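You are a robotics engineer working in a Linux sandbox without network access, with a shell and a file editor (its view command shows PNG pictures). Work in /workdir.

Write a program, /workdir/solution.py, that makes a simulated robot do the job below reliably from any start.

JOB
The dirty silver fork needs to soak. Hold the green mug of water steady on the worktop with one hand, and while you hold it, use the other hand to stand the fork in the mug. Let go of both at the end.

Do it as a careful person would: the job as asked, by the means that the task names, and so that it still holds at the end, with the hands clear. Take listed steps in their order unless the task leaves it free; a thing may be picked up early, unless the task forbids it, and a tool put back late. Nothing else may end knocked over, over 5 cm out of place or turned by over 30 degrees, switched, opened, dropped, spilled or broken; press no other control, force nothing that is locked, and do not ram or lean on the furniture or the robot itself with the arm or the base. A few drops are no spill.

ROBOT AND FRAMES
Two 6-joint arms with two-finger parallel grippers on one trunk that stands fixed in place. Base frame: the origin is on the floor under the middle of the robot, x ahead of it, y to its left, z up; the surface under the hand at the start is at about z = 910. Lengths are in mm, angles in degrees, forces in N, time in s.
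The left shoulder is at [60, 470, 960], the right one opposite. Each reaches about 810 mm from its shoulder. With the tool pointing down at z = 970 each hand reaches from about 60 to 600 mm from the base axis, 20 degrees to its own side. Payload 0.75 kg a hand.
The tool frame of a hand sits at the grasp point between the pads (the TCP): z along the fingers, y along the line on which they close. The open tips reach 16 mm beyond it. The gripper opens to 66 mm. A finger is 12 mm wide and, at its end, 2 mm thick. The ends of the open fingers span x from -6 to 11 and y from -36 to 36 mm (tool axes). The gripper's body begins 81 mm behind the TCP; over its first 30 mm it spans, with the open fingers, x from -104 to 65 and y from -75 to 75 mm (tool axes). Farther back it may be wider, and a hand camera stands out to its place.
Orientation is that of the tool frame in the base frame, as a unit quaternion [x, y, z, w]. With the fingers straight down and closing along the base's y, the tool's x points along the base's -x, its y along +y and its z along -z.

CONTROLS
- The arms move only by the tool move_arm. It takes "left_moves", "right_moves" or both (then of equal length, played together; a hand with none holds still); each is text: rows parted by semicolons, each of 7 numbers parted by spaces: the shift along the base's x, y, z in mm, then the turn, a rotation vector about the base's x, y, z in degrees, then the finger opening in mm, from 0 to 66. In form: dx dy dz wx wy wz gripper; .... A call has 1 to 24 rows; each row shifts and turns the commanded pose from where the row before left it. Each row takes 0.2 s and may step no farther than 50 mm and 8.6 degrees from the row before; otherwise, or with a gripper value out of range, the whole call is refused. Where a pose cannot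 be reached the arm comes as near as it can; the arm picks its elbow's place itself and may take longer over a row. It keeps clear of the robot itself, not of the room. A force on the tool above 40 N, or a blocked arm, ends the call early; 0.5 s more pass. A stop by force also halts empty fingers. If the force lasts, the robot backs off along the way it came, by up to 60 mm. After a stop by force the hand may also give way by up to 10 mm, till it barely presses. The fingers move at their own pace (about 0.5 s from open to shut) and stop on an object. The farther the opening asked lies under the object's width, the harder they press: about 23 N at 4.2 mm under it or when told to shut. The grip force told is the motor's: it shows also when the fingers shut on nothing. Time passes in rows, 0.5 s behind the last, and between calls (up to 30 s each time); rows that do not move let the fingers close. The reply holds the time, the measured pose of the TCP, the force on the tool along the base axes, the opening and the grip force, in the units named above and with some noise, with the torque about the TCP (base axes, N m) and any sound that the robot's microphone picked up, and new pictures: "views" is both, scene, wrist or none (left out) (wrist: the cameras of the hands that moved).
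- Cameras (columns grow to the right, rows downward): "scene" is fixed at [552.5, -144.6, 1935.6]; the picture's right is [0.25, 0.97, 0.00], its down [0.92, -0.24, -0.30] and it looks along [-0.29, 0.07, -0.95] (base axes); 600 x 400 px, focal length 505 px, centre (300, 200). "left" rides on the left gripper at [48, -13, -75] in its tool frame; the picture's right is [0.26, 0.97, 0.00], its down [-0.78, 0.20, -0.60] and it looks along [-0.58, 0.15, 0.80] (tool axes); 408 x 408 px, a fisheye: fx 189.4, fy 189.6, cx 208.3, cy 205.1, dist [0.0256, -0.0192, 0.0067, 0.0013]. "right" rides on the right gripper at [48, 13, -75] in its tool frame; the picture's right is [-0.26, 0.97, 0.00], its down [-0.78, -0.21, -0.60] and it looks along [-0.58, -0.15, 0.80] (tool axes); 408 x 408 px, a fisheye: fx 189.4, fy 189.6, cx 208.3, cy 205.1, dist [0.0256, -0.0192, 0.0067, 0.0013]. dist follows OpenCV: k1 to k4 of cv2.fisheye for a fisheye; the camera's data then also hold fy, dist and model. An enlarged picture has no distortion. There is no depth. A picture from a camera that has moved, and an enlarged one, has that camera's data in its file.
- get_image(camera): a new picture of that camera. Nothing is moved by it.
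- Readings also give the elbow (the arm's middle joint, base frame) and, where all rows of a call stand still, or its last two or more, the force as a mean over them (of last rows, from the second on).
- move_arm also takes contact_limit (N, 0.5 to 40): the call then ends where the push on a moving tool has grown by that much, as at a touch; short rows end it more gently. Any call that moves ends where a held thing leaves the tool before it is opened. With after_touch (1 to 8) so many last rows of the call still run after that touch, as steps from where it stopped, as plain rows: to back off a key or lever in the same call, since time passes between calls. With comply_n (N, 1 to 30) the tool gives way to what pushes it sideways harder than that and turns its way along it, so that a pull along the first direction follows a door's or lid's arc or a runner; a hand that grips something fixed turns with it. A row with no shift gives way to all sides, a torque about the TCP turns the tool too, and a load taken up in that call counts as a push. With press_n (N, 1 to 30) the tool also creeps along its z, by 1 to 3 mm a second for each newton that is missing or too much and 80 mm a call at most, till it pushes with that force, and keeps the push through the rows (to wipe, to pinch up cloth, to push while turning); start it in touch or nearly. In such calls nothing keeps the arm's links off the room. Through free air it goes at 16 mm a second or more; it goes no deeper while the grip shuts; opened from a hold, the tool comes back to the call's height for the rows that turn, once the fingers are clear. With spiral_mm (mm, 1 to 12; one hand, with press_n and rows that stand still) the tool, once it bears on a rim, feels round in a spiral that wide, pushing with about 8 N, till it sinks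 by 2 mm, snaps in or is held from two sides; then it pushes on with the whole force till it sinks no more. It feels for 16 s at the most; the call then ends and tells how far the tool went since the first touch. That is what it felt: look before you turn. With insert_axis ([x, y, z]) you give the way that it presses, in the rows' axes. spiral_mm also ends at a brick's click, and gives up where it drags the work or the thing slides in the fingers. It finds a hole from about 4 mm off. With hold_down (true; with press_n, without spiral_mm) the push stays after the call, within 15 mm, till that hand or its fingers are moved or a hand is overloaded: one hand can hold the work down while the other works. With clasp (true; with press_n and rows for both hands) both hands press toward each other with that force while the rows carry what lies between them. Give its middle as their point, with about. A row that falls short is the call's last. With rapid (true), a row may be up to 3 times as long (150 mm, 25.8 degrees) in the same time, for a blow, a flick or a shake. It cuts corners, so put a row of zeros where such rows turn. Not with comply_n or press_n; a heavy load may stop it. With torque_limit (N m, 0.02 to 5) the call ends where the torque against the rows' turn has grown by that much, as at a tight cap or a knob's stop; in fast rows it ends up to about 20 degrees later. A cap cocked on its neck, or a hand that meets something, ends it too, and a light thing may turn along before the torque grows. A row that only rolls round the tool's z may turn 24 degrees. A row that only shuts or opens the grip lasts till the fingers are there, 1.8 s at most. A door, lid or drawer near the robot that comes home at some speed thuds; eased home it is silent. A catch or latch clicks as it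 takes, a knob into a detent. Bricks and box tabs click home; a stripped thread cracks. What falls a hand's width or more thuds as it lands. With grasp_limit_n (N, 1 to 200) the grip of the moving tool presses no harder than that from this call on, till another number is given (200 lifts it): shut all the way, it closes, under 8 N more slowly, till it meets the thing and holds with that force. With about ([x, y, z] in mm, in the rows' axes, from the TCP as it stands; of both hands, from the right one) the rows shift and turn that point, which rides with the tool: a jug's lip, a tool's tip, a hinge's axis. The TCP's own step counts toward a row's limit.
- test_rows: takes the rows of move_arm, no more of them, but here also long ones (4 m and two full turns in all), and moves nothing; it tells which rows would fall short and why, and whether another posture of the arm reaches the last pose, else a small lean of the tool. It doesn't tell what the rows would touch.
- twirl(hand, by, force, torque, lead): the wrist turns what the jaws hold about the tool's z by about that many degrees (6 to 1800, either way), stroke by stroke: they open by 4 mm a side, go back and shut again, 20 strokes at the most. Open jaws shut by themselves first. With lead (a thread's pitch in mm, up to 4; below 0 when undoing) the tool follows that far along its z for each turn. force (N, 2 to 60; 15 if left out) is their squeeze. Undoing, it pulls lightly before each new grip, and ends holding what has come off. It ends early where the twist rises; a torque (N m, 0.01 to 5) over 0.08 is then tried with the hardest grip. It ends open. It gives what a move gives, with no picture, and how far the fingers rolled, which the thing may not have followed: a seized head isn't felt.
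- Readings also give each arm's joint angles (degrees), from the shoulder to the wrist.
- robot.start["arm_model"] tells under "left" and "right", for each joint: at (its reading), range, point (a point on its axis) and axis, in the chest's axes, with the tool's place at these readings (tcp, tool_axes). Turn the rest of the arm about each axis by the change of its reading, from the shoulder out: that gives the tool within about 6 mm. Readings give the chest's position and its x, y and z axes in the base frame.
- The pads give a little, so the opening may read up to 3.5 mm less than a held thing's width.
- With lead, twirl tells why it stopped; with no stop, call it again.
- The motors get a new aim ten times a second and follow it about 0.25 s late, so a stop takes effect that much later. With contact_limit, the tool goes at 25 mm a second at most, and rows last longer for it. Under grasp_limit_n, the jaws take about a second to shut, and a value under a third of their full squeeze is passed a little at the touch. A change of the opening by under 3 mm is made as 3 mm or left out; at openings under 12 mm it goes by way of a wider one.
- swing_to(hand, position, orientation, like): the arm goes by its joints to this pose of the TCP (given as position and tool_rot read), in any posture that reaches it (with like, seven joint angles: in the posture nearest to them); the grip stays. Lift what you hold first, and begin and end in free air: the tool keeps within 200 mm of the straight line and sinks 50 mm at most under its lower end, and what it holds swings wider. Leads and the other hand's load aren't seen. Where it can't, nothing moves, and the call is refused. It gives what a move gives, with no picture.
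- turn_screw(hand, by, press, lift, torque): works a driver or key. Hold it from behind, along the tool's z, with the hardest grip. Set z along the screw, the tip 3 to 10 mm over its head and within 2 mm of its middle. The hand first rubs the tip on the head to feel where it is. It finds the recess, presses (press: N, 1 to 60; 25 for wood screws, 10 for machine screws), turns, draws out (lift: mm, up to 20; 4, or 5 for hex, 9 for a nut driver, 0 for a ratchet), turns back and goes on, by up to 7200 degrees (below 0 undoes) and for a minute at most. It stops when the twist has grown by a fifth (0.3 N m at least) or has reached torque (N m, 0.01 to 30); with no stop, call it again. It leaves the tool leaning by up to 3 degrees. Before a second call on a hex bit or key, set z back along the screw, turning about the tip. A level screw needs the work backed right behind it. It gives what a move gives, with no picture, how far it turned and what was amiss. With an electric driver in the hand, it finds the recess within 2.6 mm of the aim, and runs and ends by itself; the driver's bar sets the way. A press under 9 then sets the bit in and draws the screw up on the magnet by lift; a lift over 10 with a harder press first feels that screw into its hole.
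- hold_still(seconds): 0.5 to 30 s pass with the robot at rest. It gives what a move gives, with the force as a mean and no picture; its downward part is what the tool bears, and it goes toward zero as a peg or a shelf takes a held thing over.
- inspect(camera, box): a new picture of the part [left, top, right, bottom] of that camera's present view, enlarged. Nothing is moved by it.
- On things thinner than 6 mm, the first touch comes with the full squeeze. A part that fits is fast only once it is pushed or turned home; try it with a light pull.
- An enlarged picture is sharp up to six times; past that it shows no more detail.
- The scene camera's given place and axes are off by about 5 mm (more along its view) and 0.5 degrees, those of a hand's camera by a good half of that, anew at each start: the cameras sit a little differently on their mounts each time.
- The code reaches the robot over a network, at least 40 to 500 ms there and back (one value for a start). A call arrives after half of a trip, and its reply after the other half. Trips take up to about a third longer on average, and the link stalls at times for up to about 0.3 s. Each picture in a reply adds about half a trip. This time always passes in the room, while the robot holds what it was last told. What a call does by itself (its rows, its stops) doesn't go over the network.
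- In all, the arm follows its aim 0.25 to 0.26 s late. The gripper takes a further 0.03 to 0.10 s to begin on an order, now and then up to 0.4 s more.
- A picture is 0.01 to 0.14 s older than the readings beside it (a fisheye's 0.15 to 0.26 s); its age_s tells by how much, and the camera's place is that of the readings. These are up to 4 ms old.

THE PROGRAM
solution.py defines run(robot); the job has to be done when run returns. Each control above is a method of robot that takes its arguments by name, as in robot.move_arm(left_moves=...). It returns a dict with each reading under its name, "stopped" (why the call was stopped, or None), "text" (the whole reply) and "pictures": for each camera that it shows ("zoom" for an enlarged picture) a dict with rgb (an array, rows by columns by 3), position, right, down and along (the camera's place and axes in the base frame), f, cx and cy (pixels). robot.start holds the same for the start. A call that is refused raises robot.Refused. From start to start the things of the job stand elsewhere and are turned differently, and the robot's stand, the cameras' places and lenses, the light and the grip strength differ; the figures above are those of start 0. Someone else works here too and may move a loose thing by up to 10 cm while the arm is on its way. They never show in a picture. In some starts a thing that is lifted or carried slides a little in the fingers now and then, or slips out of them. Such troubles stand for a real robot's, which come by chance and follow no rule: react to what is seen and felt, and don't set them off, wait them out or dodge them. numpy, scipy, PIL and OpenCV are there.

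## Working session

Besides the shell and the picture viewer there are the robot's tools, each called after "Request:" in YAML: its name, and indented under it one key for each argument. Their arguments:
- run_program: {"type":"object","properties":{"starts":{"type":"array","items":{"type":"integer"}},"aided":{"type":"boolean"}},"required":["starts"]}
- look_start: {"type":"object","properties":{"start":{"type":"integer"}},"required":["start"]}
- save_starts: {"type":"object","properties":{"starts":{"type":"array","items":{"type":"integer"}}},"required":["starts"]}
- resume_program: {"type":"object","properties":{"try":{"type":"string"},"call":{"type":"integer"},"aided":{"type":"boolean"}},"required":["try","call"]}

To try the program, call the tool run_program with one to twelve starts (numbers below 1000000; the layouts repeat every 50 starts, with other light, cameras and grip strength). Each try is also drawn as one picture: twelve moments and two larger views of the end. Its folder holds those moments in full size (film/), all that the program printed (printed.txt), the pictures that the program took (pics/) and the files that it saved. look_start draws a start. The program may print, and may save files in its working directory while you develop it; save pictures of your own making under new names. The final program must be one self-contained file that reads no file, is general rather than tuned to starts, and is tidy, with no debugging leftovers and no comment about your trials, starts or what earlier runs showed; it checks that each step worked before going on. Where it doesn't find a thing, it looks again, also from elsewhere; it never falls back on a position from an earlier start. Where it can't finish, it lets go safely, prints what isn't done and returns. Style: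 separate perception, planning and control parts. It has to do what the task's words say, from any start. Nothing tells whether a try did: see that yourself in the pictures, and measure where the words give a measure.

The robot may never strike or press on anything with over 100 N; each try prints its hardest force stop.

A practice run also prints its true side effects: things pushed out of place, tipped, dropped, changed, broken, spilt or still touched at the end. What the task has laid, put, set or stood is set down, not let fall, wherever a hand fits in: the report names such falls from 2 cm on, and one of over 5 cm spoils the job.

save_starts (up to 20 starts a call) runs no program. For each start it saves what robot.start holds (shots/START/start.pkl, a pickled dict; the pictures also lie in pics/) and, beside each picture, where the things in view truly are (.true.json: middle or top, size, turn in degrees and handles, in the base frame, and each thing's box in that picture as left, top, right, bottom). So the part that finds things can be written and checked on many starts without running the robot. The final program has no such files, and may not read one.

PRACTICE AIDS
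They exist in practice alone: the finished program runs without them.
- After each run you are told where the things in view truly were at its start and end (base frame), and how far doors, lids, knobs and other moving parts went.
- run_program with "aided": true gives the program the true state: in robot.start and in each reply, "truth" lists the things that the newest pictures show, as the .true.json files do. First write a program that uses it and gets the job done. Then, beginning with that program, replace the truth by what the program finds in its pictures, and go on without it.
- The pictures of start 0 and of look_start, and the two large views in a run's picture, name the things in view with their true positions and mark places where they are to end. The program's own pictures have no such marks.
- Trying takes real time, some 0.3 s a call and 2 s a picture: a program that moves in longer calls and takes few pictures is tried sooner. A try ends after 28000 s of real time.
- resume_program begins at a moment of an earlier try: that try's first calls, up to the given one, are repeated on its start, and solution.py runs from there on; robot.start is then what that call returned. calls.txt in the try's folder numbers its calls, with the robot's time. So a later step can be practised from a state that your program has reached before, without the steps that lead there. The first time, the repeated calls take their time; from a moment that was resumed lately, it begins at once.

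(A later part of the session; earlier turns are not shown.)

```bash
cd /workdir; cat src/31_plan.py
```

```text
# ---- The ways to take the fork, to hold the mug and to stand the fork in it ----------

FORK_OPENING = 34.0                     # how far the fingers are open round the fork
HOLD_KINDS = ("astride its handle", "through its handle", "by its wall")
HOLD_OPENINGS = (44.0, 30.0, 30.0)      # how far the fingers are open round the mug, for each kind
HOLD_WIDTHS = (14.0, 10.0, 6.0)
BACK_OFF = 65.0                         # from how far back a hand looks at what it is to take
HOVER = 35.0                            # how high the tines wait above the rim
MUG_SLIDE = 39.0                        # how far the mug is slid if it is out of reach
DEPTH = MUG_HEIGHT - MUG_FLOOR


def other(hand):
    return HANDS[1 - HANDS.index(hand)]


def fork_grip(along, pitch, cant, flip):
    """The tool's pose on the fork's footprint, with the finger ends down at the worktop.

    along: where the fingers cross the handle; pitch: the angle from the tines' direction down
    to the fingers'; cant: the lean to the side; flip: 180 turns the camera to the other side."""
    tool = about(X, cant) @ about(Y, pitch) @ Kinematics.TOOL_AT_ZERO @ about(Z, flip)
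    slope = np.abs(tool[..., 2, 0])
    tips = np.stack(np.broadcast_arrays(
        along + 3 * tool[..., 0, 2], 0.0, TIP_HALF_WIDTH * slope + 5 * np.abs(tool[..., 2, 1])), -1)
    return shift(tips) @ tool @ shift(-TIP_REACH * Z)


def mug_grips():
    """Ways to hold the mug: tool poses in its frame, their costs, and the index of their kind."""
    slope, swing, flip = grid((25, 35, 45, 55, 65, 78, 90), (-36, -24, -12, 0, 12, 24, 36), (0, 180))
    arc = np.minimum(slope, 58)
    bar = np.array([52.0, 0, 60.5]) + 21.3 * about(Y, -arc)[..., :3, 0]
    astride = (shift(bar) @ about(Z, 180.0) @ about(Y, arc) @ about(Z, swing) @ about(Y, slope - arc), flip,
               0.5 * (swing / 30) ** 2 + 0.3 * ((slope - 45) / 40) ** 2)
    slope, swing, flip = grid((26, 34, 42, 50), (-92, -78, -64, -50, 50, 64, 78, 92), (0, 180))
    through = (shift([72.5, 0, 57.0]) @ about(Z, 180 + swing) @ about(Y, slope), flip,
               0.9 + 0.3 * (swing / 90) ** 2 + 0.3 * ((slope - 30) / 20) ** 2)
    where, side, slope, flip = grid(np.arange(45, 316, 15), (-90, 90), (36, 44, 54, 66, 80), (0, 180))
    wall = (MUG_BORE + 1) * heading(where) + (MUG_HEIGHT - 5) * Z
    pinch = (shift(wall) @ about(Z, where + side) @ about(Y, slope), flip, 1.8 + 0.4 * ((slope - 60) / 20) ** 2)
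    kinds = (astride, through, pinch)
    return (np.concatenate([pose @ Kinematics.TOOL_AT_ZERO @ about(Z, flip) @ shift(-4 * Z) for pose, flip, _ in kinds]),
            np.concatenate([cost + 0.15 * (flip > 0) for _, flip, cost in kinds]),
            np.concatenate([np.full(len(cost), k) for k, (_, _, cost) in enumerate(kinds)]))


def fork_in_mug(facing, toward, lean):
    """The fork's pose with its tips on the mug's floor, relative to the middle of the mug's foot.

    It faces one way, and its handle leans toward another way by the angle lean."""
    upright = about(Z, facing) @ about(Y, 90.0 + FORK_RISE) @ shift(-FORK_TIP)
    aside = 0.5 * DEPTH * np.tan(np.radians(lean))
    tips = MUG_FLOOR * Z - np.asarray(aside)[..., None] * heading(toward) + 5 * heading(facing)
    return shift(tips) @ about(heading(toward + 90), lean) @ upright


def fork_on_way(final, rise):
    """The fork's pose when its tips are this far above their final place, and nearer the middle."""
    share = min(rise / DEPTH, 1.0)
    return shift((spot(final, FORK_TIP) - 5 * final[..., :3, 2]) * [-share, -share, 0] + rise * Z) @ final


def leaning_balls(mug):
    """Balls that cover a fork in the mug, whichever way it leans."""
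    ways = heading(np.arange(0, 360, 30.0))
    return carry_balls(mug, np.concatenate([np.column_stack([out * ways + up * Z, np.full(12, 20.0)])
                                            for out, up in ((55, 120), (85, 150))]))


def lookout(hand, x, y, z, inward, pitch):
    """A tool pose high over the worktop from which the hand's camera looks ahead and inward."""
    side = 1 if hand == "left" else -1
    return shift([x, side * y, WORKTOP + z]) @ about(Z, -side * inward) @ about(Y, pitch) @ Kinematics.TOOL_AT_ZERO


def backed_off(tool, distance=BACK_OFF):
    return tool @ shift(-distance * Z)


def cheapest(cost, count):
    order = np.argsort(cost)[:count]
    return order[np.isfinite(cost[order])]


@dataclass
class Holds:
    """Ways to hold the mug, one in each row."""
    grips: np.ndarray
    costs: np.ndarray
    kinds: np.ndarray
    balls: np.ndarray     # of the arm that holds
    leaving: np.ndarray   # of that arm as it lets go and backs off


@dataclass
class Finish:
    """How the job is ended, once the fork is in a hand."""
    cost: float
    hold: np.ndarray      # the holding tool in the mug's frame
    kind: int
    final: np.ndarray     # the fork, as fork_in_mug gives it
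    info: tuple = ()


@dataclass
class Pick:
    """Which hand takes the fork and how; with lay_at, only to lay it there for a better grip."""
    cost: float
    hand: str
    grip: np.ndarray
    lay_at: np.ndarray = None
    info: tuple = ()


@dataclass
class Slide:
    """How the mug is slid into reach."""
    cost: float
    hand: str
    hold: np.ndarray
    kind: int
    offset: np.ndarray


class Planner:
    def __init__(self, start):
        self.arms = {hand: Kinematics(hand, start) for hand in HANDS}
        self.worktop = None

    def risk(self, balls):
        return 2.5 * ramp(self.worktop.headroom(balls), 30, 0)

    def line(self, hand, poses):
        """Joint angles and the cost for tool poses that are passed in turn (first axis)."""
        arm = self.arms[hand]
        q, spare = arm.solve(poses, like=arm.solve(poses[0])[0])
        jump = np.abs(np.diff(q, axis=0)).max((0, -1))
        return q, np.where(jump > 100, np.inf, arm.strain(q, spare).max(0) + 0.8 * ramp(-jump, -25, -100))

    def picks(self, hand, tools, mug):
        """The cost of taking the fork, or laying it down, with each of these tool poses."""
        q, cost = self.line(hand, np.stack([tools, backed_off(tools), shift(25 * Z) @ tools]))
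        usable = cost < 4
        cost[~usable] = np.inf
        if usable.any():
            balls = self.arms[hand].balls(q[:2, usable], 50.0)
            near, low = mug_clearance(balls, mug).min(0), height(balls[0, :, FINGER_BALLS:])
            cost[usable] += np.where((near < 12) | (low < 8), np.inf,
                                     ramp(near, 45, 12) + 0.7 * ramp(low, 40, 8) + self.risk(balls[0]))
        return cost

    def holds(self, hand, mug, count=36):
        """The best ways for this hand to hold the mug."""
        arm = self.arms[hand]
        grips, cost, kinds = mug_grips()
        q, strain = self.line(hand, np.stack([mug @ grips, backed_off(mug @ grips)]))
        balls = np.concatenate([arm.balls(q[0, kinds == k], width) for k, width in enumerate(HOLD_WIDTHS)])
        near, low = mug_clearance(balls[:, FINGER_BALLS:], mug), height(balls[:, FINGER_BALLS:])
        cost += strain + np.where((near < 12) | (low < 20), np.inf, 0.5 * ramp(low, 60, 20) + self.risk(balls))
        best = np.concatenate([cheapest(np.where(kinds == k, cost, np.inf), count) for k in range(len(HOLD_KINDS))])
        leaving = np.concatenate(list(arm.balls(q[:, best], 30.0)), -2)
        return Holds(grips[best], cost[best], kinds[best], balls[best], leaving)

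    def finish(self, hand, held, mug, holds, count=50):
        """The best way to stand the fork, which this hand holds at the pose held, in the held mug."""
        arm, foot = self.arms[hand], shift(place(mug))
        facing, side, lean = np.concatenate([
            grid(np.arange(0, 360, 15), (0, 40, -40, 90, -90, 140, -140, 180), (8, 16, 23)),
            grid(np.arange(0, 360, 5), (0,), (27, 31))], 1)
        final = fork_in_mug(facing, facing + side, lean)
        tools = [foot @ fork_on_way(final, rise) @ inverse(held) for rise in (0, DEPTH / 2, DEPTH + HOVER)]
        q, cost = self.line(hand, np.stack([backed_off(tools[0], 45)] + tools))
        cost += 0.5 * ((lean - 19) / 11) ** 2 + 0.4 * np.abs(np.sin(np.radians(side)))
        usable = np.flatnonzero(np.isfinite(cost))
        if not len(usable) or not len(holds.costs):
            return None
        balls = arm.balls(q[1, usable], FORK_OPENING)
        near, low = mug_clearance(balls, mug), height(balls)
        cost[usable] += np.where((near < 4) | (low < 18), np.inf,
                                 3 * ramp(near, 28, 8) + 0.5 * ramp(low, 80, 25) + self.risk(balls))
        spread = [cheapest(np.where(facing // 30 == sector, cost, np.inf), 4) for sector in range(12)]
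        best = np.unique(np.concatenate(spread + [cheapest(cost, count // 2)]))
        if not len(best):
            return None
        swept = arm.balls(q[1:, best], FORK_OPENING, held)
        swept[:, :, -len(fork_balls()):, 3] -= 8
        swept = np.concatenate(list(swept), -2)
        at_rest = foot @ fork_in_mug(facing[best], (facing + side)[best], np.full(len(best), 33.0))
        room = np.stack([clearance(one, holds.balls) for one in swept])
        after = clearance(carry_balls(at_rest, fork_balls()[:5])[:, None], holds.leaving[None])
        total = cost[best, None] + holds.costs + 3 * ramp(room, 35, 8) + ramp(after, 35, 8)
        total[(room < 4) | (after < 4)] = np.inf
        i, j = np.unravel_index(np.argmin(total), total.shape)
        if not np.isfinite(total[i, j]):
            return None
        k = best[i]
        return Finish(total[i, j], holds.grips[j], int(holds.kinds[j]), final[k], ('HTW'[holds.kinds[j]], int(facing[k]), int(side[k]), int(lean[k]), round(float(room[i, j])), round(float(holds.costs[j]), 1), round(float(cost[k]), 1)))

    def useful_grips(self, lie, mug):
        """The grips on a fork that lies so with which the job can be ended: (cost, hand, along, pitch, flip)."""
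        found = []
        for hand in HANDS:
            holds = self.holds(other(hand), mug)
            for along, pitches, extra in ((-46, (48, 60, 75, 90, 105), 0.0), (-64, (44, 52, 62, 80, 100), 0.8)):
                for pitch, flip in itertools.product(pitches, (180, 0)):
                    finish = self.finish(hand, inverse(fork_grip(along, pitch, 0.0, flip)) @ lie, mug, holds)
                    if finish:
                        found.append((finish.cost + extra + (flip == 0) * (0.3 + ramp(pitch, 75, 48)), hand, along, pitch, flip, finish.info))
                if found and min(found)[0] < 1.5:
                    break
        return sorted(found)

    def pick(self, fork, mug):
        """The best way to take the fork from where it lies, or None."""
        grips = self.useful_grips(fork.lie, mug)
        options = []
        cants = np.array([0.0, -5, 5, -10, 10, -15, 15])
        for cost, hand, along, pitch, flip, info in grips:
            tools = fork_grip(along, pitch, cants, flip)
            costs = cost + self.picks(hand, fork.footprint @ tools, mug) + (cants / 10) ** 2 * (0.8 if along > -50 else 2.0)
            options.append(Pick(costs.min(), hand, tools[costs.argmin()], None, (along, pitch, flip, int(cants[costs.argmin()])) + info))
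        if grips and min(o.cost for o in options) > grips[0][0] + 1.5:
            options += self.detours(fork, mug, grips[:6])
        return min((o for o in options if np.isfinite(o.cost)), key=lambda o: o.cost, default=None)

    def detours(self, fork, mug, grips):
        """Ways to lay the fork where one of these grips can take it."""
        x, y, yaw = grid(np.arange(290, 560, 30), np.arange(-330, 331, 30), np.arange(0, 360, 20))
        spots = standing(x, y, yaw)
        balls = carry_balls(spots @ fork.lie, fork_balls())
        free = (self.worktop.room(balls) > 25) & (mug_clearance(balls, mug) > 50)
        spots = spots[free]
        if not len(spots):
            return []
        then = np.min([cost + self.picks(hand, spots @ fork_grip(along, pitch, 0.0, flip), mug)
                       for cost, hand, along, pitch, flip, _ in grips], 0)
        then += 1.5 + np.linalg.norm(place(spots) - place(fork.footprint), axis=-1) / 600
        best = cheapest(then, 400)
        spots, then = spots[best], then[best]
        along, pitch, cant, flip = grid((-25, 0), (48, 60, 75, 90, 105, 120, 132), (-27, -18, -9, 0, 9, 18, 27), (0, 180))
        tools = fork_grip(along, pitch, cant, flip)
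        options = []
        for hand in HANDS:
            first = self.picks(hand, fork.footprint @ tools, mug) + (cant / 12) ** 2 + 0.2 * (along > -10)
            for k in cheapest(first, 24 if len(spots) else 0):
                total = first[k] + then + self.picks(hand, spots @ tools[k], mug)
                q = self.arms[hand].solve(np.concatenate([[fork.footprint], spots]) @ tools[k])[0]
                total += np.abs(q[1:] - q[0]).max(-1) / 300
                options.append(Pick(total.min(), hand, tools[k], spots[total.argmin()], ('lay', along[k], pitch[k], cant[k], flip[k], round(first[k], 1), round(then[total.argmin()], 1))))
        return options

    def slide(self, fork, mug):
        """The best short slide of the mug, for when it stands where the hands can't work together."""
        options = []
        for way in np.arange(0, 360, 30.0):
            moved = shift(MUG_SLIDE * heading(way)) @ mug
            body = carry_balls(moved, np.array([[0, 0, 70, MUG_RADIUS], [60, 0, 60, 15]]))
            if self.worktop.headroom(body) < 8 or mug_clearance(carry_balls(fork.pose, fork_balls()), moved) < 25:
                continue
            pick = self.pick(fork, moved)
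            for hand in HANDS if pick else ():
                holds = self.holds(hand, mug)
                costs = holds.costs + self.line(hand, np.stack([moved @ holds.grips, backed_off(moved @ holds.grips)]))[1]
                options += [Slide(pick.cost + 0.3 * costs[k], hand, holds.grips[k], holds.kinds[k], place(moved) - place(mug))
                            for k in cheapest(costs, 1)]
        return min(options, key=lambda o: o.cost, default=None)

    def viewpoints(self, hand, mug, others, then, best_slope=0.0):
        """Tool poses from which this hand's camera sees the mug and the tines over it, the best first.

        They look from other sides than the tool does at the pose then, which comes next."""
        arm = self.arms[hand]
        way, slope, distance = grid(np.arange(0, 360, 12), (12, 24, 36, 48, 60), (100, 135, 170))
        tools = (shift(spot(mug, (MUG_HEIGHT + 55) * Z)) @ about(Z, way) @ about(Y, slope)
                 @ Kinematics.TOOL_AT_ZERO @ shift(-distance[:, None] * Z))
        q, spare = arm.solve(tools)
        balls = arm.balls(q, OPEN)
        room = np.minimum(clearance(balls, others), mug_clearance(balls, mug))
        alike = np.cos(np.radians(way - bearing(place(mug) - place(then)))) ** 2
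        cost = (arm.strain(q, spare) + self.risk(balls) + np.where(room < 20, np.inf, 2 * ramp(room, 55, 20))
                + ramp(height(balls), 60, 20) + np.abs(q - arm.solve(then)[0]).max(-1) / 90
                + alike ** 2 + ((slope - best_slope) / 50) ** 2 + ((distance - 125) / 80) ** 2)
        return tools[sorted(np.concatenate([cheapest(np.where(way // 36 == k, cost, np.inf), 1) for k in range(10)]),
                            key=cost.__getitem__)]

    def route(self, hand, start, goal, opening, mug, others, held=None):
        """Joint angles from start to goal that keep the arm, and the fork in it, clear of things."""
        arm = self.arms[hand]

        def room(q):
            balls = arm.balls(q, opening, held)
            if self.worktop is None:
                return np.stack([height(balls), height(balls) - 130, clearance(balls, others), height(balls)], -1)
            return np.stack([height(balls), mug_clearance(balls, mug), clearance(balls, others),
                             self.worktop.headroom(balls)], -1)

        def trouble(path):
            wanted = np.minimum(room(path[[0, -1]]), 45.0) - 3
            sweep = np.cumsum(np.linalg.norm(np.diff(path, axis=0, prepend=path[:1]) * [2, 2, 2, 1, 1, 1], axis=-1))
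            ease = np.minimum(wanted[0] + 0.6 * sweep[:, None], wanted[1] + 0.6 * (sweep[-1] - sweep[:, None]))
            lack = np.maximum(np.minimum(ease, 45.0) - room(path), 0).max(0)
            tool = arm.forward(path)
            cost = lack @ [1, 1, 1, 0.3] + sweep[-1] / 40 + max(place(tool)[:, 2].max() - WORKTOP - 330, 0) / 10
            if held is not None:
                cost += np.maximum(self.worktop.front + 60 - place(tool @ held)[:, 0], 0).max() / 8
            return cost

        def through(*corners):
            legs = [np.linspace(a, b, 2 + int(np.abs(b - a).max() / 4))[1:] for a, b in zip(corners, corners[1:])]
            return np.concatenate([[corners[0]]] + legs)

        def raised(q, by):
            return np.clip(q + by * np.array([0, -1, -0.2, 0, 0, 0]), arm.low + 4, arm.high - 4)

        paths = [through(start, goal)]
        paths += [through(start, raised((start + goal) / 2, by), goal) for by in (6, 14, 24)]
        paths += [through(start, raised(start, a), raised(goal, b), goal)
                  for a, b in itertools.product((0, 7, 15, 26), repeat=2) if a or b]
        for share, by in itertools.product((0, 1), (0, 10, 22)):
            corner = np.concatenate([(start, goal)[share][:3], (goal, start)[share][3:]])
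            paths.append(through(start, raised((start, goal)[0], by), raised(corner, by), raised(goal, by), goal))
        return min(paths, key=trouble)
```

```bash
cd /workdir; cat src/40_control.py src/50_job.py
```

```text
# ======================================================================================
# Control
# ======================================================================================

class Arm:
    """Moves one arm. Its joints are soft and stick, so the command has to lead each joint by
    its play in the way that it goes, and every move starts from where the tool was read."""

    ROWS = 24

    def __init__(self, robot, kinematics):
        self.robot, self.kinematics, self.hand = robot, kinematics, kinematics.hand
        self.opening, self.lead = OPEN, np.zeros(6)
        self.read(robot.start)

    @staticmethod
    def play(q):
        """How far the command must be ahead of each joint to move it."""
        return np.array([0.1, 1.0 + 0.013 * q[1], 0.6, 0.3, 0.35, 0.05])

    @staticmethod
    def sag(q):
        """How far the command must be off each joint to bear the arm's weight."""
        return np.array([0.0, -0.8 - 0.02 * q[1], 0.0, 0.0, 0.0, 0.0])

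    def read(self, reply):
        self.pose = shift(reply[self.hand + "_position"])
        self.pose[:3, :3] = Rotation.from_quat(reply[self.hand + "_tool_rot"]).as_matrix()
        angles = self.kinematics.angles(reply[self.hand + "_joint angles"])
        self.q, self.spare_reach = self.kinematics.solve(self.pose, like=angles)
        self.width = reply[self.hand + "_width"]

    def balls(self, held=None):
        return self.kinematics.balls(self.q, self.width, held)

    def send(self, steps, **options):
        """Command these steps, one a row. Returns why the arm was stopped, or None."""
        for first in range(0, len(steps), self.ROWS):
            rows = ";".join(" ".join(f"{v:.3f}" for v in (*step, self.opening))
                            for step in steps[first:first + self.ROWS])
            reply = self.robot.move_arm(**{self.hand + "_moves": rows}, **options)
            self.read(reply)
            if reply["stopped"]:
                self.lead = np.clip(-self.sag(self.q), -self.play(self.q), self.play(self.q))
                return reply["stopped"]
        return None

    def track(self, path):
        """Go through these joint angles, one set a row.

        An elbow that gets past straight locks, so it is kept bent: the more, the longer the way."""
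        away = np.linalg.norm(place(self.kinematics.forward(path)) - place(self.pose), axis=1)
        path[:, 2] = np.maximum(path[:, 2], self.kinematics.crook + 16 + np.minimum(away / 25, 12))
        lead, aims = self.lead, [self.q + self.lead + self.sag(self.q)]
        for before, q in zip([self.q] + list(path), path):
            lead = np.clip(lead + 12 * (q - before), -self.play(q), self.play(q))
            aims.append(q + lead + self.sag(q))
        poses, steps = self.kinematics.forward(aims), []
        for step in map(gap, poses, poses[1:]):
            parts = int(max(np.linalg.norm(step[:3]) / 36, np.linalg.norm(step[3:]) / 7)) + 1
            steps += [step / parts] * parts
        stopped = self.send(steps + [np.zeros(6)])
        if not stopped:
            self.lead = np.clip(path[-1] + lead - self.q, -self.play(self.q), self.play(self.q))
        return stopped

    def follow(self, path, pace=28.0):
        """Go along a path of joint angles at about pace mm a row, easing in and out."""
        path = np.concatenate([[self.q], path[1:]])
        poses = self.kinematics.forward(path)
        legs = np.array(list(map(gap, poses, poses[1:])))
        lengths = np.max([np.linalg.norm(legs[:, :3], axis=1), 4.5 * np.linalg.norm(legs[:, 3:], axis=1),
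                          4 * np.abs(np.diff(path, axis=0)).max(1)], 0) / pace + 1e-6
        marks = np.concatenate([[0], np.cumsum(lengths)])
        rows = int(np.ceil(marks[-1])) + (2 if marks[-1] > 2 else 1)
        speeds = np.minimum(np.minimum(np.arange(rows) + 0.4, rows - 0.3 - np.arange(rows)) / 2, 1)
        passed = np.cumsum(speeds) / speeds.sum() * marks[-1]
        return self.track(np.stack([np.interp(passed, marks, joint) for joint in path.T], -1))

    def straight(self, goal, pace=15.0):
        """Go to the goal along a straight line."""
        step, path = gap(self.pose, goal), [self.q]
        for share in np.linspace(0, 1, 2 + int(np.abs(step).max() / 6))[1:]:
            path.append(self.kinematics.solve(nudge(self.pose, share * step), like=path[-1])[0])
        return self.follow(np.array(path), pace)

    def go(self, goal, pace=15.0, within=2.5, tries=5):
        """Go straight to the goal, again while the soft joints leave the tool off it."""
        lag = np.zeros(3)
        for _ in range(tries):
            stopped = self.straight(goal, pace)
            error = gap(self.pose, goal)
            lag += error[:3]
            if stopped or np.linalg.norm(lag) > 35 or np.linalg.norm(error * [1, 1, 1, 1.5, 1.5, 1.5]) < within:
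                break
        return stopped

    def sink(self, rows=8):
        """Creep straight down while nothing bears the tool. Returns how far it sank."""
        pose, q = self.pose, self.q
        self.send(np.zeros((rows, 6)), press_n=3, insert_axis=[0, 0, -1])
        self.lead = np.clip(self.lead + 12 * (self.q - q), -self.play(q), self.play(q))
        return place(pose)[2] - place(self.pose)[2]

    def touch_down(self, floor):
        """Creep down till the tool, or what it holds, rests on something. False if it passes the floor."""
        self.sink()
        while place(self.pose)[2] > floor:
            if self.sink() < 0.8:
                return True
        return False

    def grip(self, opening, rows=3, **options):
        self.opening = opening
        return self.send(np.zeros((rows, 6)), **options)

    def pinch(self, force):
        """Shut the fingers with their ends kept down on the worktop."""
        return self.grip(0, rows=4, press_n=3, insert_axis=[0, 0, -1], grasp_limit_n=force)


# ======================================================================================
# The job
# ======================================================================================

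class Trouble(Exception):
    """A step hasn't worked; the job is taken up again with a fresh look."""


def need(result, trouble):
    if result is None or isinstance(result, (bool, np.bool_)) and not result:
        raise Trouble(trouble)
    return result


def apart(first, second):
    return np.linalg.norm(place(first) - place(second))


class Job:
    PATIENCE, MOST_PICKS = 6, 14
    LOOKOUTS = ((320, 440, 330, 27, 45), (380, 170, 290, 12, 60), (230, 600, 300, 12, 60))
    FORK_WIDTHS, MUG_WIDTHS = (0.9, 16.0), (1.5, 24.0)
    AWKWARD = 7.0
    FORK_GRIP, MUG_GRIP = 200, 12

    def __init__(self, robot):
        self.planner = Planner(robot.start)
        self.arms = {hand: Arm(robot, self.planner.arms[hand]) for hand in HANDS}
        self.eyes = Eyes(robot, self.arms)
        self.mug = None         # where the mug stands
        self.carrier = None     # the arm that has the fork,
        self.held = None        # the fork's pose in its tool,
        self.taken_at = None    # and that tool's pose when it took the fork
        self.picks, self.mug_slid = 0, False
        self.fork_in_mug = False
        self.ways_out = {}      # for an arm that is close to a thing: its opening and the poses that lead away

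    def run(self):
        """Returns None when the job is done, else the last trouble."""
        troubles = []
        while max(map(troubles.count, troubles), default=0) < self.PATIENCE and self.picks < self.MOST_PICKS:
            try:
                if self.carrier:
                    self.stand_fork()
                elif self.fork_in_mug:
                    return self.check_end()
                else:
                    self.fetch_fork()
            except (Trouble, self.eyes.robot.Refused) as trouble:
                troubles.append(str(trouble))
                self.get_clear()
        return troubles[-1] if troubles else "no good grip on the fork was found"

    # ---- Moving about ----

    def check(self, arm, stopped):
        """Raise if the move was stopped, or if it has lost the fork."""
        if arm is self.carrier and arm.width < self.FORK_WIDTHS[0]:
            self.carrier = None
            raise Trouble("the fork slipped out of the fingers")
        need(not stopped, f"the {arm.hand} arm was stopped")

    def go(self, arm, goal, pace=15.0, within=3.5):
        self.check(arm, arm.go(goal, pace, within))
        if apart(arm.pose, goal) > within + 10:
            if arm.spare_reach < 15:
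                arm.kinematics.reserve += 10
            raise Trouble(f"the {arm.hand} arm fell short")

    def travel(self, arm, goal):
        """Take the arm to a far pose, round whatever is known to be in the way."""
        if np.abs(gap(arm.pose, goal)).max() < 12:
            return
        beside = self.arms[other(arm.hand)]
        others = beside.balls(self.held if beside is self.carrier else None)
        if self.fork_in_mug:
            others = np.concatenate([others, leaning_balls(self.mug)])
        path = self.planner.route(arm.hand, arm.q, arm.kinematics.solve(goal)[0], arm.width, self.mug, others,
                                  self.held if arm is self.carrier else None)
        self.check(arm, arm.follow(path))
        if apart(arm.pose, goal) > 8:
            self.go(arm, goal, within=8)

    def park(self, arm, lookout_number=0):
        if arm is not self.carrier:
            arm.opening = OPEN
        self.travel(arm, lookout(arm.hand, *self.LOOKOUTS[lookout_number]))

    def leave(self, arm):
        """Take an arm away from the thing that it is close to, letting go of all but the carried fork."""
        opening, poses = self.ways_out.pop(arm.hand, (None, ()))
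        if opening and arm is not self.carrier:
            arm.grip(opening)
        for pose in poses:
            arm.go(pose, pace=10, within=8, tries=2)

    def get_clear(self):
        for hand in reversed(list(self.ways_out)):
            self.leave(self.arms[hand])

    # ---- Looking round ----

    def look_round(self, lookout_number):
        for arm in self.arms.values():
            self.park(arm, lookout_number)
        return {camera: self.eyes.picture(camera) for camera in ("scene",) + HANDS}

    def survey(self):
        """Find the mug and the fork, with the arms out of the way, and map what else is there."""
        mug = fork = None
        for number in range(len(self.LOOKOUTS)):
            views = self.look_round(number)
            mug = self.eyes.find_mug(views) if mug is None else mug
            fork = None if mug is None else self.eyes.find_fork(views, mug)
            if fork is not None:
                break
        self.mug = need(mug, "the mug isn't to be seen")
        need(fork, "the fork isn't to be seen")
        robot = np.concatenate([arm.balls() for arm in self.arms.values()])
        self.planner.worktop = Worktop(views.values(), robot, mug, fork.pose)
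        return fork

    def find_mug_again(self):
        """Find the mug, which may have been moved; from the lookouts if the scene camera doesn't show it."""
        mug = self.eyes.find_mug({"scene": self.eyes.picture("scene")})
        for number in range(len(self.LOOKOUTS)):
            if mug is None:
                mug = self.eyes.find_mug(self.look_round(number))
        self.mug = need(mug, "the mug isn't to be seen")

    # ---- The fork ----

    def fetch_fork(self):
        fork = self.survey()
        pick = self.planner.pick(fork, self.mug)
        if not self.mug_slid and (pick is None or pick.cost > self.AWKWARD):
            slide = self.planner.slide(fork, self.mug)
            if slide and (pick is None or slide.cost < pick.cost - 1.5):
                return self.slide_mug(self.arms[slide.hand], slide)
        need(pick, "no grip on the fork lets it be stood in the mug")
        self.picks += 1
        self.take_fork(self.arms[pick.hand], fork, pick.grip)
        if pick.lay_at is not None:
            self.lay_fork(pick.lay_at @ pick.grip)

    def look_at_fork(self, arm, fork, doubt):
        seen = self.eyes.fork_from_hand(arm.hand, fork, doubt)
        need(seen is not None and apart(seen.footprint, fork.footprint) < 48 * doubt, "the fork isn't where it was")
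        return seen

    def take_fork(self, arm, fork, grip):
        self.travel(arm, backed_off(fork.footprint @ grip))
        fork = self.look_at_fork(arm, fork, 1.0)
        arm.opening = FORK_OPENING
        self.ways_out[arm.hand] = FORK_OPENING, [shift(45 * Z) @ fork.footprint @ grip]
        self.go(arm, shift(20 * Z) @ fork.footprint @ grip, within=4)
        fork = self.look_at_fork(arm, fork, 0.5)
        tool = fork.footprint @ grip
        self.go(arm, shift(9 * Z) @ tool, pace=6, within=4)
        need(arm.touch_down(place(tool)[2] - 22), "the fingers don't find the worktop")
        arm.pinch(self.FORK_GRIP)
        need(self.FORK_WIDTHS[0] < arm.width < self.FORK_WIDTHS[1], "the fingers have missed the fork")
        self.carrier, self.taken_at = arm, arm.pose
        slid = (place(arm.pose) - place(tool)) @ fork.footprint[:3, 0]
        self.held = inverse(shift(slid * X) @ grip) @ fork.lie
        self.go(arm, shift(40 * Z) @ arm.pose, pace=8, within=8)
        del self.ways_out[arm.hand]
        self.held = self.eyes.fork_in_hand(arm.hand, self.held)

    def lay_fork(self, tool):
        arm = self.carrier
        self.travel(arm, shift(45 * Z) @ tool)
        self.ways_out[arm.hand] = FORK_OPENING, [shift(45 * Z) @ tool]
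        self.go(arm, shift(22 * Z) @ tool, pace=8, within=5)
        need(arm.touch_down(place(tool)[2] - 25), "the fork doesn't come to rest on the worktop")
        self.carrier = None
        self.leave(arm)

    # ---- The mug ----

    def slide_mug(self, arm, slide):
        self.travel(arm, backed_off(self.mug @ slide.hold))
        self.hold_mug(arm, self.look_at_mug(arm)[0], slide.hold, slide.kind)
        self.mug_slid = True
        goal = shift(slide.offset) @ arm.pose
        self.ways_out[arm.hand] = HOLD_OPENINGS[slide.kind], [backed_off(goal)]
        self.go(arm, goal, pace=4, within=6)
        self.mug = shift(slide.offset) @ self.mug
        self.leave(arm)

    def look_at_mug(self, arm, *also):
        seen, view = self.eyes.mug_near(arm.hand, self.mug, *also)
        need(seen is not None and apart(seen, self.mug) < 45, "the mug isn't where it was")
        return seen, view

    def check_mug(self, *also):
        """Raise if the scene camera shows the mug elsewhere. Returns that view."""
        seen, view = self.eyes.mug_near("scene", self.mug, *also)
        need(view and (seen is None or apart(seen, self.mug) < 8), "the mug has been moved")
        return view

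    def stand_fork(self):
        carrier, holder = self.carrier, self.arms[other(self.carrier.hand)]
        self.fork_in_mug = False
        self.park(holder)
        self.find_mug_again()
        finish = self.planner.finish(carrier.hand, self.held, self.mug, self.planner.holds(holder.hand, self.mug))
        if finish is None:
            self.lay_fork(self.taken_at)
            raise Trouble("the fork can't be stood in the mug with this grip")
        self.travel(carrier, self.carrying(finish, DEPTH + HOVER, place(self.mug)))
        self.held = self.eyes.fork_in_hand(carrier.hand, self.held)
        self.go(carrier, self.carrying(finish, DEPTH + HOVER, place(self.mug)), within=10)

        seen, error = self.approach_mug(holder, finish)
        self.hold_mug(holder, seen, finish.hold, finish.kind)
        self.lower_fork(finish, error)
        self.leave(holder)

    def carrying(self, finish, rise, foot):
        """The carrier's tool pose with the tips so far over the floor of a mug that stands at foot."""
        return shift(foot) @ fork_on_way(finish.final, rise) @ inverse(self.held)

    def approach_mug(self, holder, finish):
        """Bring the holder up to the mug, looking at the tines from above and from two sides.

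        Returns the mug as the holder's readings have it, and how far the tines are from
        where the carrier's readings have them."""
        fork, before = self.carrier.pose @ self.held, backed_off(self.mug @ finish.hold)
        viewpoints = self.planner.viewpoints(holder.hand, self.mug, self.carrier.balls(self.held), before)
        views = [self.check_mug(fork_outline(fork, -70))]
        for stations in ([*viewpoints[:1], before], [*viewpoints[1:3], before]):
            for station in stations:
                self.travel(holder, station)
                seen, view = self.look_at_mug(holder, fork_outline(fork, -70))
                views.append(view)
            self.check_mug()
            found = self.eyes.fork_over_mug(views, fork)
            if found is not None:
                error = spot(found, FORK_TIP) - spot(fork, FORK_TIP)
                if np.linalg.norm(error) < 48:
                    return seen, error
                self.held = inverse(self.carrier.pose) @ found
                raise Trouble("the fork has shifted in the fingers")
        raise Trouble("the tines aren't to be seen over the mug")

    def hold_mug(self, arm, seen, hold, kind):
        arm.opening = HOLD_OPENINGS[kind]
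        self.ways_out[arm.hand] = arm.opening, [backed_off(seen @ hold)]
        self.go(arm, backed_off(seen @ hold, 34))
        near = need(self.eyes.mug_near(arm.hand, seen)[0], "the mug isn't where it was")
        need(apart(near @ hold, seen @ hold) < 14, "the mug has been moved")
        self.go(arm, near @ hold, pace=8)
        self.check(arm, arm.grip(0, rows=6, grasp_limit_n=self.MUG_GRIP))
        need(self.MUG_WIDTHS[0] < arm.width < self.MUG_WIDTHS[1], "the fingers have missed the mug")
        self.ways_out[arm.hand] = HOLD_OPENINGS[kind], [backed_off(arm.pose)]
        above = self.eyes.mug_near("scene", self.mug)[0]
        if above is not None:
            self.mug = above

    def lower_fork(self, finish, error):
        """Lower the fork till its tips rest on the mug's floor, let go, and draw the hand away."""
        arm, foot = self.carrier, place(self.mug) - error
        self.go(arm, self.carrying(finish, DEPTH + 15, foot), pace=8, within=3)
        self.ways_out[arm.hand] = FORK_OPENING, [self.carrying(finish, DEPTH + HOVER, foot)]
        need(not arm.touch_down(place(self.carrying(finish, DEPTH - 20, foot))[2]), "the tines came down on the rim")
        self.fork_in_mug = True
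        self.go(arm, self.carrying(finish, 20, foot), pace=8, within=6)
        need(arm.touch_down(place(self.carrying(finish, -30, foot))[2]), "the tines don't find the mug's floor")
        self.carrier = None
        away = backed_off(arm.pose, 45)
        self.ways_out[arm.hand] = FORK_OPENING, [away, shift(60 * Z) @ away]
        self.leave(arm)

    def check_end(self):
        """Take the hands away and see that the fork stands in the mug: from above, else also from the sides."""
        for arm in self.arms.values():
            self.park(arm)
        self.find_mug_again()
        leaning = leaning_balls(self.mug)
        views = [self.check_mug(leaning[:, :3])]
        stands = self.eyes.fork_stands(views, self.mug)
        for arm in self.arms.values():
            if not stands:
                for station in self.planner.viewpoints(arm.hand, self.mug, leaning, arm.pose, best_slope=75)[:2]:
                    self.travel(arm, station)
                    views.append(self.look_at_mug(arm, mug_outline(shift(55 * Z) @ self.mug))[1])
                self.park(arm)
                stands = self.eyes.fork_stands(views, self.mug)
        self.fork_in_mug = stands
        need(stands, "the fork isn't seen to stand in the mug")

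    def give_up(self):
        """Put the fork back if it is still in a hand, and take both hands away."""
        for step in (lambda: self.carrier and self.lay_fork(self.taken_at), self.get_clear,
                     *(lambda arm=arm: self.park(arm) for arm in self.arms.values())):
            with contextlib.suppress(Trouble, self.eyes.robot.Refused):
                step()


def run(robot):
    job = Job(robot)
    trouble = job.run()
    if trouble:
        job.give_up()
        print(f"Not done: the fork isn't known to stand in the mug, as {trouble}.")
    else:
        print("Done: the fork stands in the mug, and both hands are clear.")
```

```bash
cd /workdir; cat tools/dev.py tools/devrun.py tools/brief.sh tools/build.sh; ls runs | tail -20
```

```text
# ---------------- dev only ----------------
import pickle
class Rec:
    def __init__(s,robot):
        s.r=robot;s.start=robot.start;s.Refused=robot.Refused;s.log=[];s.tag='';s.truth=robot.start.get('truth');s.arms=None;s.seen={}
        s.keep('start',{},robot.start)
    def keep(s,name,kw,r):
        d={k:v for k,v in r.items() if k not in('pictures','text')}
        d['pictures']={c:{**{k:v for k,v in p.items() if k!='rgb'},'png':cv2.imencode('.png',p['rgb'])[1]} for c,p in r.get('pictures',{}).items()}
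        d['call']=name;d['kw']=kw;d['tag']=s.tag
        if s.arms: d['poses']={h:a.pose.copy() for h,a in s.arms.items()};d['widths']={h:a.width for h,a in s.arms.items()}
        if r.get('truth'): s.truth=r['truth']
        s.log.append(d)
    def __getattr__(s,name):
        def f(**kw):
            r=getattr(s.r,name)(**kw);s.keep(name,kw,r);return r
        return f
    def note(s,**kw): s.log.append(dict(call='note',tag=s.tag,pictures={},**kw))
    def save(s): pickle.dump(s.log,open('log.pkl','wb'))
def true_mug(T):
    m=[t for t in T if t['name']=='dirty mug' and t['foot_top_z'][0]<914.5]
    if m: m=m[0];c=np.array(m['centre'])-18.8*heading(m['yaw']);return standing(c[0],c[1],m['yaw'])
def true_fork(T):
    f=[t for t in T if t['name']=='dirty fork']
    return f[0] if f else None
np.set_printoptions(precision=1,suppress=True,linewidth=170)
# ---- dev run ----
import time,traceback,functools
LOG=[];CUR={}
def say(*a): LOG.append(' '.join(map(str,a)))
def _tf():
    R=CUR['R']
    if not R.truth: return ''
    f=true_fork(R.truth);m=[t for t in R.truth if t['name']=='dirty mug' and t['foot_top_z'][0]<915]
    tm=true_mug(R.truth)
    return ('| F %d %d %d y%d t%d z%d'%(*f['centre'],f['yaw'],f['tilt'],f['foot_top_z'][0]) if f else '| F-')+(' M-' if tm is None else ' M %d %d y%d'%(*place(tm)[:2],yaw_of(tm)))
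def _p(p): return 'None' if p is None else '(%d %d %d y%d)'%(*place(p),yaw_of(p))
def _wrapfit(name):
    f=globals()[name]
    @functools.wraps(f)
    def g(*a,**k):
        r=r0=f(*a,**k);R=CUR['R']
        if name=='fit_fork': a=(a[0],a[1].pose,*a[2:]);r=(r[0].pose,*r[1:],np.argmax(r[0].evidence))
        d=gap(a[1],r[0]) if name not in('fit_held_fork',) else gap(np.eye(4),inverse(a[2])@r[0])
        if name=='fit_standing_fork': d=d[:0]
        if name=='fit_raised_fork': d[:3]=spot(r[0],FORK_TIP)-spot(a[1],FORK_TIP);CUR['tips']=spot(r[0],FORK_TIP)
        vs=a[0] if isinstance(a[0],list) else [a[0]]
        R.note(fit=name,args=a[1:],kw=k,result=r,views=[(v.index,v.eye,v.axes) for v in vs])
        say('   ',name[4:],[v.index for v in vs],d.round(0).astype(int).tolist(),*[np.round(np.asarray(x,float),2).tolist() for x in r[1:]],('tips '+str(CUR['tips'].round(0)) if name=='fit_raised_fork' else ''),_tf() if name in('fit_raised_fork','fit_standing_fork') else '')
        return r0
    globals()[name]=g
for _n in ('fit_mug','fit_fork','fit_held_fork','fit_raised_fork','fit_standing_fork'): _wrapfit(_n)
_vi=View.__init__
def _vinit(s,p): _vi(s,p);s.index=len(CUR['R'].log)-1
View.__init__=_vinit
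def _wrap(cls,name,show):
    f=getattr(cls,name)
    def g(s,*a,**k):
        R=CUR['R'];old=R.tag
        if cls is Job: R.tag=name
        t=time.time()
        try: r=f(s,*a,**k)
        except Trouble as e:
            if not getattr(e,'said',0): e.said=1;say('!!',name,e,_tf())
            raise
        finally: R.tag=old
        m=show(s,a,r)
        if m is not None: say(name,m)
        return r
    setattr(cls,name,g)
def _note(s,**k): CUR['R'].note(**k)
_wrap(Job,'survey',lambda s,a,r:(_note(s,survey=(s.mug,r.pose),heights=s.planner.worktop.heights.astype(np.uint8)),f'fork{_p(r.pose)} lie{np.argmax(r.evidence)} mug{_p(s.mug)} front {s.planner.worktop.front} {_tf()}')[1])
_wrap(Job,'find_mug_again',lambda s,a,r:f'{_p(s.mug)} {_tf()}')
_wrap(Job,'take_fork',lambda s,a,r:f'w {a[0].width} {_tf()}')
_wrap(Job,'lay_fork',lambda s,a,r:f'{_tf()}')
_wrap(Job,'approach_mug',lambda s,a,r:f'err {r[1].round(0)}')
_wrap(Job,'hold_mug',lambda s,a,r:f'w {a[0].width} {_tf()}')
_wrap(Job,'lower_fork',lambda s,a,r:'')
_wrap(Job,'check_end',lambda s,a,r:_tf())
_wrap(Planner,'pick',lambda s,a,r:r and f'{r.cost:.1f} {r.hand} {[x if isinstance(x,str) else float(x) for x in r.info]}')
_fin=Planner.finish
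def _finish(s,*a,**k):
    r=_fin(s,*a,**k)
    if traceback.extract_stack()[-2].name!='useful_grips': say('finish',r and (round(r.cost,1),r.info))
    return r
Planner.finish=_finish
_send=Arm.send
def _snd(s,steps,**k):
    r=_send(s,steps,**k)
    if r: say('!! stop',s.hand,len(CUR['R'].log)-1,r[:90],'q',s.q.round(0))
    return r
Arm.send=_snd
_td=Arm.touch_down
def _tdn(s,floor):
    z=place(s.pose)[2];p=s.pose;r=_td(s,floor);say('    touch',r,'moved',gap(p,s.pose).round(0),'above limit',round(place(s.pose)[2]-floor),'w',s.width);return r
Arm.touch_down=_tdn
_run=run
def run(robot):
    R=CUR['R']=Rec(robot);t=time.time();_ji=Job.__init__
    def ji(s,r): _ji(s,r);R.arms=s.arms
    Job.__init__=ji
    try: _run(R)
    except Exception: say(traceback.format_exc());print('EXC',traceback.format_exc()[-300:])
    finally:
        Job.__init__=_ji;say('calls',len(R.log),'real',round(time.time()-t),'clock',[d['clock'] for d in R.log if 'clock' in d][-1]);R.save();open('log.txt','w').write('\n'.join(LOG)+'\n')
_wrap(Job,'slide_mug',lambda s,a,r:f'{a[1].hand} {a[1].kind} {a[1].offset} {_tf()}')
#!/bin/bash
# brief.sh RUNPREFIX : compact logs
cd /workdir; for d in runs/$1*; do echo "== $d"; grep -v "^    \(mug\|fork\) \[" $d/log.txt | grep -v "^find_mug_again\|^lower_fork\|^lay_fork" | sed 's/np.float64//; s/ front [0-9.]*//' | cut -c1-${2:-150}; done
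#!/bin/bash
cd /workdir; cat src/*.py "$@" > solution.py
021_start32
021_start7
022_start0
022_start2
022_start25
022_start3
022_start5
022_start7
023_start25
023_start28
023_start29
023_start30
023_start31
023_start33
023_start34
023_start35
023_start36
023_start37
023_start38
023_start39
```

Request:
resume_program:
  try: "023_start29"
  call: 64
  aided: true

```text
start 29: the program ran to its end; ended at 115 s after 0 calls; force stops 0; side effects: none; picture: runs/024_start29/film.png
truly, at the start (base frame, mm): dirty mug middle [476.0, 69.0, 957.0], turned -97.0 degrees; dirty fork middle [529.0, -152.0, 921.0], turned 81.0 degrees; mug coffee top [478.0, 87.0, 917.0], turned -97.0 degrees; dirty mug middle [540.0, 212.0, 963.0], turned -90.0 degrees; round trivet middle [538.0, 226.0, 913.0], turned -90.0 degrees; dishwasher program dial middle [240.0, 29.0, 777.0], turned to 0.0 degrees (shut 0.0, open 240.0); dirty spoon middle [350.0, -397.0, 919.0], turned -90.0 degrees; sink stopper middle [285.0, 471.0, 918.0], turned -105.0 degrees
truly, at the end (base frame, mm): dirty mug middle [476.0, 69.0, 957.0], turned -97.0 degrees; dirty fork middle [296.0, 152.0, 919.0], turned 101.0 degrees; mug coffee top [478.0, 87.0, 917.0], turned -97.0 degrees; sink stopper middle [285.0, 471.0, 918.0], turned -105.0 degrees; dirty spoon middle [350.0, -397.0, 919.0], turned -90.0 degrees; dirty mug middle [540.0, 212.0, 963.0], turned -90.0 degrees; round trivet middle [538.0, 226.0, 913.0], turned -90.0 degrees; tap spout middle [716.0, 649.0, 1225.0], turned to 50.0 degrees (shut -50.0, open 50.0)
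truly, parts that move: dishwasher program dial turns from 0 (shut) to 240 (open) degrees: 0 at the start, 0 to 0 on the way, 0 at the end; disposer button slides from 0 (shut) to 6 (open) mm: -0 at the start, -0 to -0 on the way, -0 at the end; tap spout turns from -50 (shut) to 50 (open) degrees: 50 at the start, 50 to 50 on the way, 50 at the end
EXC ^^
  File "solution.py", line 1273, in __init__
    self.eyes = Eyes(robot, self.arms)
                ~~~~^^^^^^^^^^^^^^^^^^
  File "solution.py", line 612, in __init__
    self.cameras[hand] = self.cameras[hand].moved(inverse(arm.pose))
                         ~~~~~~~~~~~~^^^^^^
KeyError: 'left'
```

```bash
cd /workdir; tools/brief.sh 023_start3[01] 170
```

```text
== runs/023_start30
survey fork(500 -124 910 y-105) mug(474 75 910 y46) | F 502 -124 921 y-105 t0 z910 M 473 75 y48
pick 3.7 right ['lay', 0.0, 120.0, 0.0, 180.0, 0.1, 3.4]
    touch True moved [ 4.  1. -0.  1. -0. -0.] above limit 31 w 33.3
!! stop right 27 stopped in row 9 (right hand): the held thing left the tool; the commanded pose is now the q [ 34.  38.  56.  17.  66. -45.]
!! take_fork the fork slipped out of the fingers | F 532 -76 921 y-104 t0 z910 M 473 75 y48
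survey fork(530 -77 910 y-104) mug(474 75 910 y48) | F 532 -76 921 y-104 t0 z910 M 473 75 y48
pick 4.8 right ['lay', 0.0, 120.0, 18.0, 180.0, 0.8, 3.8]
    touch True moved [-1.  1. -0.  1. -0.  0.] above limit 32 w 33.9
    held_fork [55] [1, 1, -7, 1, -1, -3] 0.56 0.48  
take_fork w 5.8 | F 530 -75 961 y-106 t1 z950 M 473 75 y48
!! stop right 57 stopped in row 5 (right hand): the held thing left the tool; the commanded pose is now the q [ 35.  17.  84.  17.  44. -64.]
!! lay_fork the fork slipped out of the fingers | F 523 -74 921 y-118 t0 z910 M 473 75 y48
survey fork(522 -74 910 y-118) mug(474 75 910 y48) | F 523 -74 921 y-118 t0 z910 M 473 75 y48
pick 4.3 right ['lay', 0.0, 120.0, 9.0, 180.0, 0.3, 3.8]
    touch True moved [ 0.  0. -2.  0. -0.  0.] above limit 29 w 33.6
    held_fork [83] [-3, 1, -5, 1, -2, -2] 0.59 0.5  
take_fork w 5.8 | F 523 -70 963 y-119 t1 z951 M 473 75 y48
    touch True moved [  0.   1. -26.   0.  -0.  -0.] above limit 21 w 5.8
survey fork(441 -179 910 y-82) mug(474 75 910 y48) | F 444 -180 921 y-82 t0 z910 M 473 75 y48
pick 2.1 right [-46.0, 90.0, 180.0, 0.0, 'H', 240.0, 90.0, 23.0, 26.0, 1.3, 0.5]
    touch True moved [ 0.  0. -4.  0. -0.  0.] above limit 24 w 33.6
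    held_fork [117] [-1, 0, -1, 1, 1, 0] 0.73 0.18  
take_fork w 8.3 | F 441 -178 955 y-81 t1 z943 M 473 75 y48
finish ((1.8), ('H', 240, 90, 23, 26, 1.0, 0.5))
!! stop right 122 stopped in row 6 (right hand): the held thing left the tool; the commanded pose is now the q [ 43.  28.  63.  -8.  73. -40.]
survey fork(459 -157 910 y-90) mug(474 75 910 y48) | F 461 -158 921 y-90 t0 z910 M 473 75 y48
pick 2.5 right [-46.0, 90.0, 180.0, 5.0, 'H', 240.0, 90.0, 23.0, 26.0, 1.3, 0.5]
    touch True moved [-0.  1. -4.  1. -0.  0.] above limit 25 w 33.9
    held_fork [150] [-1, 1, -5, 1, 2, 0] 0.67 0.14  
take_fork w 8.3 | F 462 -158 955 y-89 t1 z943 M 473 75 y48
finish ((1.9), ('H', 255, 90, 23, 24, 1.0, 0.5))
    held_fork [157] [-1, 0, -1, 1, 1, 0] 0.75 0.15  
    raised_fork [160, 163, 167] [14, -7, 19, 3, -2, -1] [0.5, 0.33, 0.31] [0.22, 0.11, 0.08] tips [ 488.   64. 1060.] | F 523 49 1154 y145 t98 z1059 M 473 75 y48
approach_mug err [14. -7. 19.]
hold_mug w 13.8 | F 522 48 1158 y144 t98 z1063 M 473 75 y46
    touch False moved [ -7.  -6. -44.   2.  -2.  -0.] above limit -7 w 8.3
    touch True moved [  0.  -0. -10.   1.   0.   0.] above limit 39 w 8.3
    standing_fork [202] [] [0.5] [0.03]  | F 498 66 998 y150 t60 z908 M 474 78 y46
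check_end | F 498 66 998 y150 t60 z908 M 474 78 y46
calls 205 real 390 clock 302.4
== runs/023_start31
survey fork(508 -167 910 y63) mug(510 109 910 y102) | F 503 -164 921 y64 t0 z910 M 503 110 y102
pick 0.4 right [-46.0, 75.0, 180.0, 0.0, 'H', 225.0, 0.0, 16.0, 33.0, 0.3, 0.1]
    touch True moved [-0. -0. -7.  1. -1.  0.] above limit 23 w 34.3
    held_fork [27] [1, 2, 0, 0, 1, -1] 0.6 0.43  
take_fork w 8.8 | F 500 -162 961 y62 t0 z950 M 503 110 y102
finish ((0.4), ('H', 225, 0, 16, 33, 0.3, 0.1))
    held_fork [34] [2, 0, 1, 0, 1, 0] 0.59 0.41  
    raised_fork [37, 40, 44] [1, -1, 4, -1, 2, -1] [0.55, 0.38, 0.11] [0.38, 0.03, 0.14] tips [ 510.  107. 1051.] | F 485 92 1150 y44 t111 z1055 M 503 110 y102
    raised_fork [37, 40, 44, 51, 54, 58] [-2, -1, 4, -2, 4, -3] [0.46, 0.39, 0.1, 0.45, 0.08, 0.09] [0.42, 0.03, 0.06, -0.0, -0.0, 0.07] tips [ 507.  106. 1050.] | F 484 
!! approach_mug the tines aren't to be seen over the mug | F 484 91 1156 y44 t112 z1062 M 503 110 y102
finish ((0.4), ('H', 225, 0, 16, 33, 0.3, 0.1))
    held_fork [68] [-13, -2, -3, -1, 3, 0] 0.61 0.36  
    raised_fork [71, 74, 78] [-1, -5, -13, -4, 3, 0] [0.5, 0.34, 0.19] [0.36, 0.04, 0.19] tips [ 505.  105. 1032.] | F 485 95 1128 y45 t107 z1032 M 503 110 y102
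    raised_fork [71, 74, 78, 85, 88, 93] [-2, -4, -14, -4, 3, -1] [0.49, 0.31, 0.21, 0.35, 0.18, 0.2] [0.36, 0.04, 0.18, 0.01, 0.01, 0.14] tips [ 505.  105. 1031.] | F 48
!! approach_mug the tines aren't to be seen over the mug | F 485 96 1125 y45 t107 z1029 M 503 110 y102
finish ((0.5), ('H', 225, 0, 16, 33, 0.3, 0.2))
    held_fork [103] [14, -2, 4, 0, -6, 0] 0.61 0.42  
    raised_fork [106, 109, 113] [6, -1, 2, 0, -1, -2] [0.57, 0.4, 0.13] [0.38, 0.04, 0.12] tips [ 513.  105. 1046.] | F 486 87 1142 y42 t112 z1048 M 503 110 y102
    raised_fork [106, 109, 113, 120, 124, 128] [1, 1, 1, 1, 4, -4] [0.51, 0.37, 0.11, 0.49, 0.09, 0.09] [0.46, 0.04, 0.08, 0.0, -0.01, 0.08] tips [ 508.  107. 1044.] | F 
!! approach_mug the tines aren't to be seen over the mug | F 486 85 1148 y42 t113 z1053 M 503 110 y102
finish ((0.4), ('H', 225, 0, 16, 33, 0.3, 0.1))
    held_fork [138] [-13, 6, -2, 0, 2, 1] 0.64 0.35  
    raised_fork [141, 144, 148] [0, 2, -10, -2, 1, 0] [0.52, 0.3, 0.18] [0.37, 0.05, 0.2] tips [ 507.  110. 1029.] | F 484 97 1125 y45 t110 z1029 M 503 110 y102
    raised_fork [141, 144, 148, 155, 159, 163] [0, 3, -13, -2, 1, 0] [0.52, 0.27, 0.21, 0.34, 0.17, 0.19] [0.37, 0.05, 0.16, 0.01, 0.01, 0.17] tips [ 507.  111. 1027.] | 
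!! approach_mug the tines aren't to be seen over the mug | F 484 98 1122 y45 t109 z1027 M 503 110 y102
finish ((0.5), ('H', 225, 0, 16, 33, 0.3, 0.2))
    held_fork [173] [14, -5, 2, -1, -2, -1] 0.59 0.38  
    raised_fork [176, 179, 183] [4, -2, 3, 0, 0, -2] [0.56, 0.36, 0.13] [0.38, 0.04, 0.13] tips [ 511.  105. 1046.] | F 485 87 1143 y42 t112 z1048 M 503 110 y102
approach_mug err [ 4. -2.  3.]
hold_mug w 14.5 | F 485 86 1145 y42 t112 z1050 M 503 110 y104
    touch False moved [ -6.  -8. -42.   3.  -2.   0.] above limit -8 w 8.8
    touch True moved [  0.   1. -21.   1.  -1.   0.] above limit 30 w 8.8
    standing_fork [218] [] [0.36] [0.59]  | F 485 90 996 y48 t133 z917 M 503 110 y103
check_end | F 485 90 996 y48 t133 z917 M 503 110 y103
calls 221 real 423 clock 309.9
```

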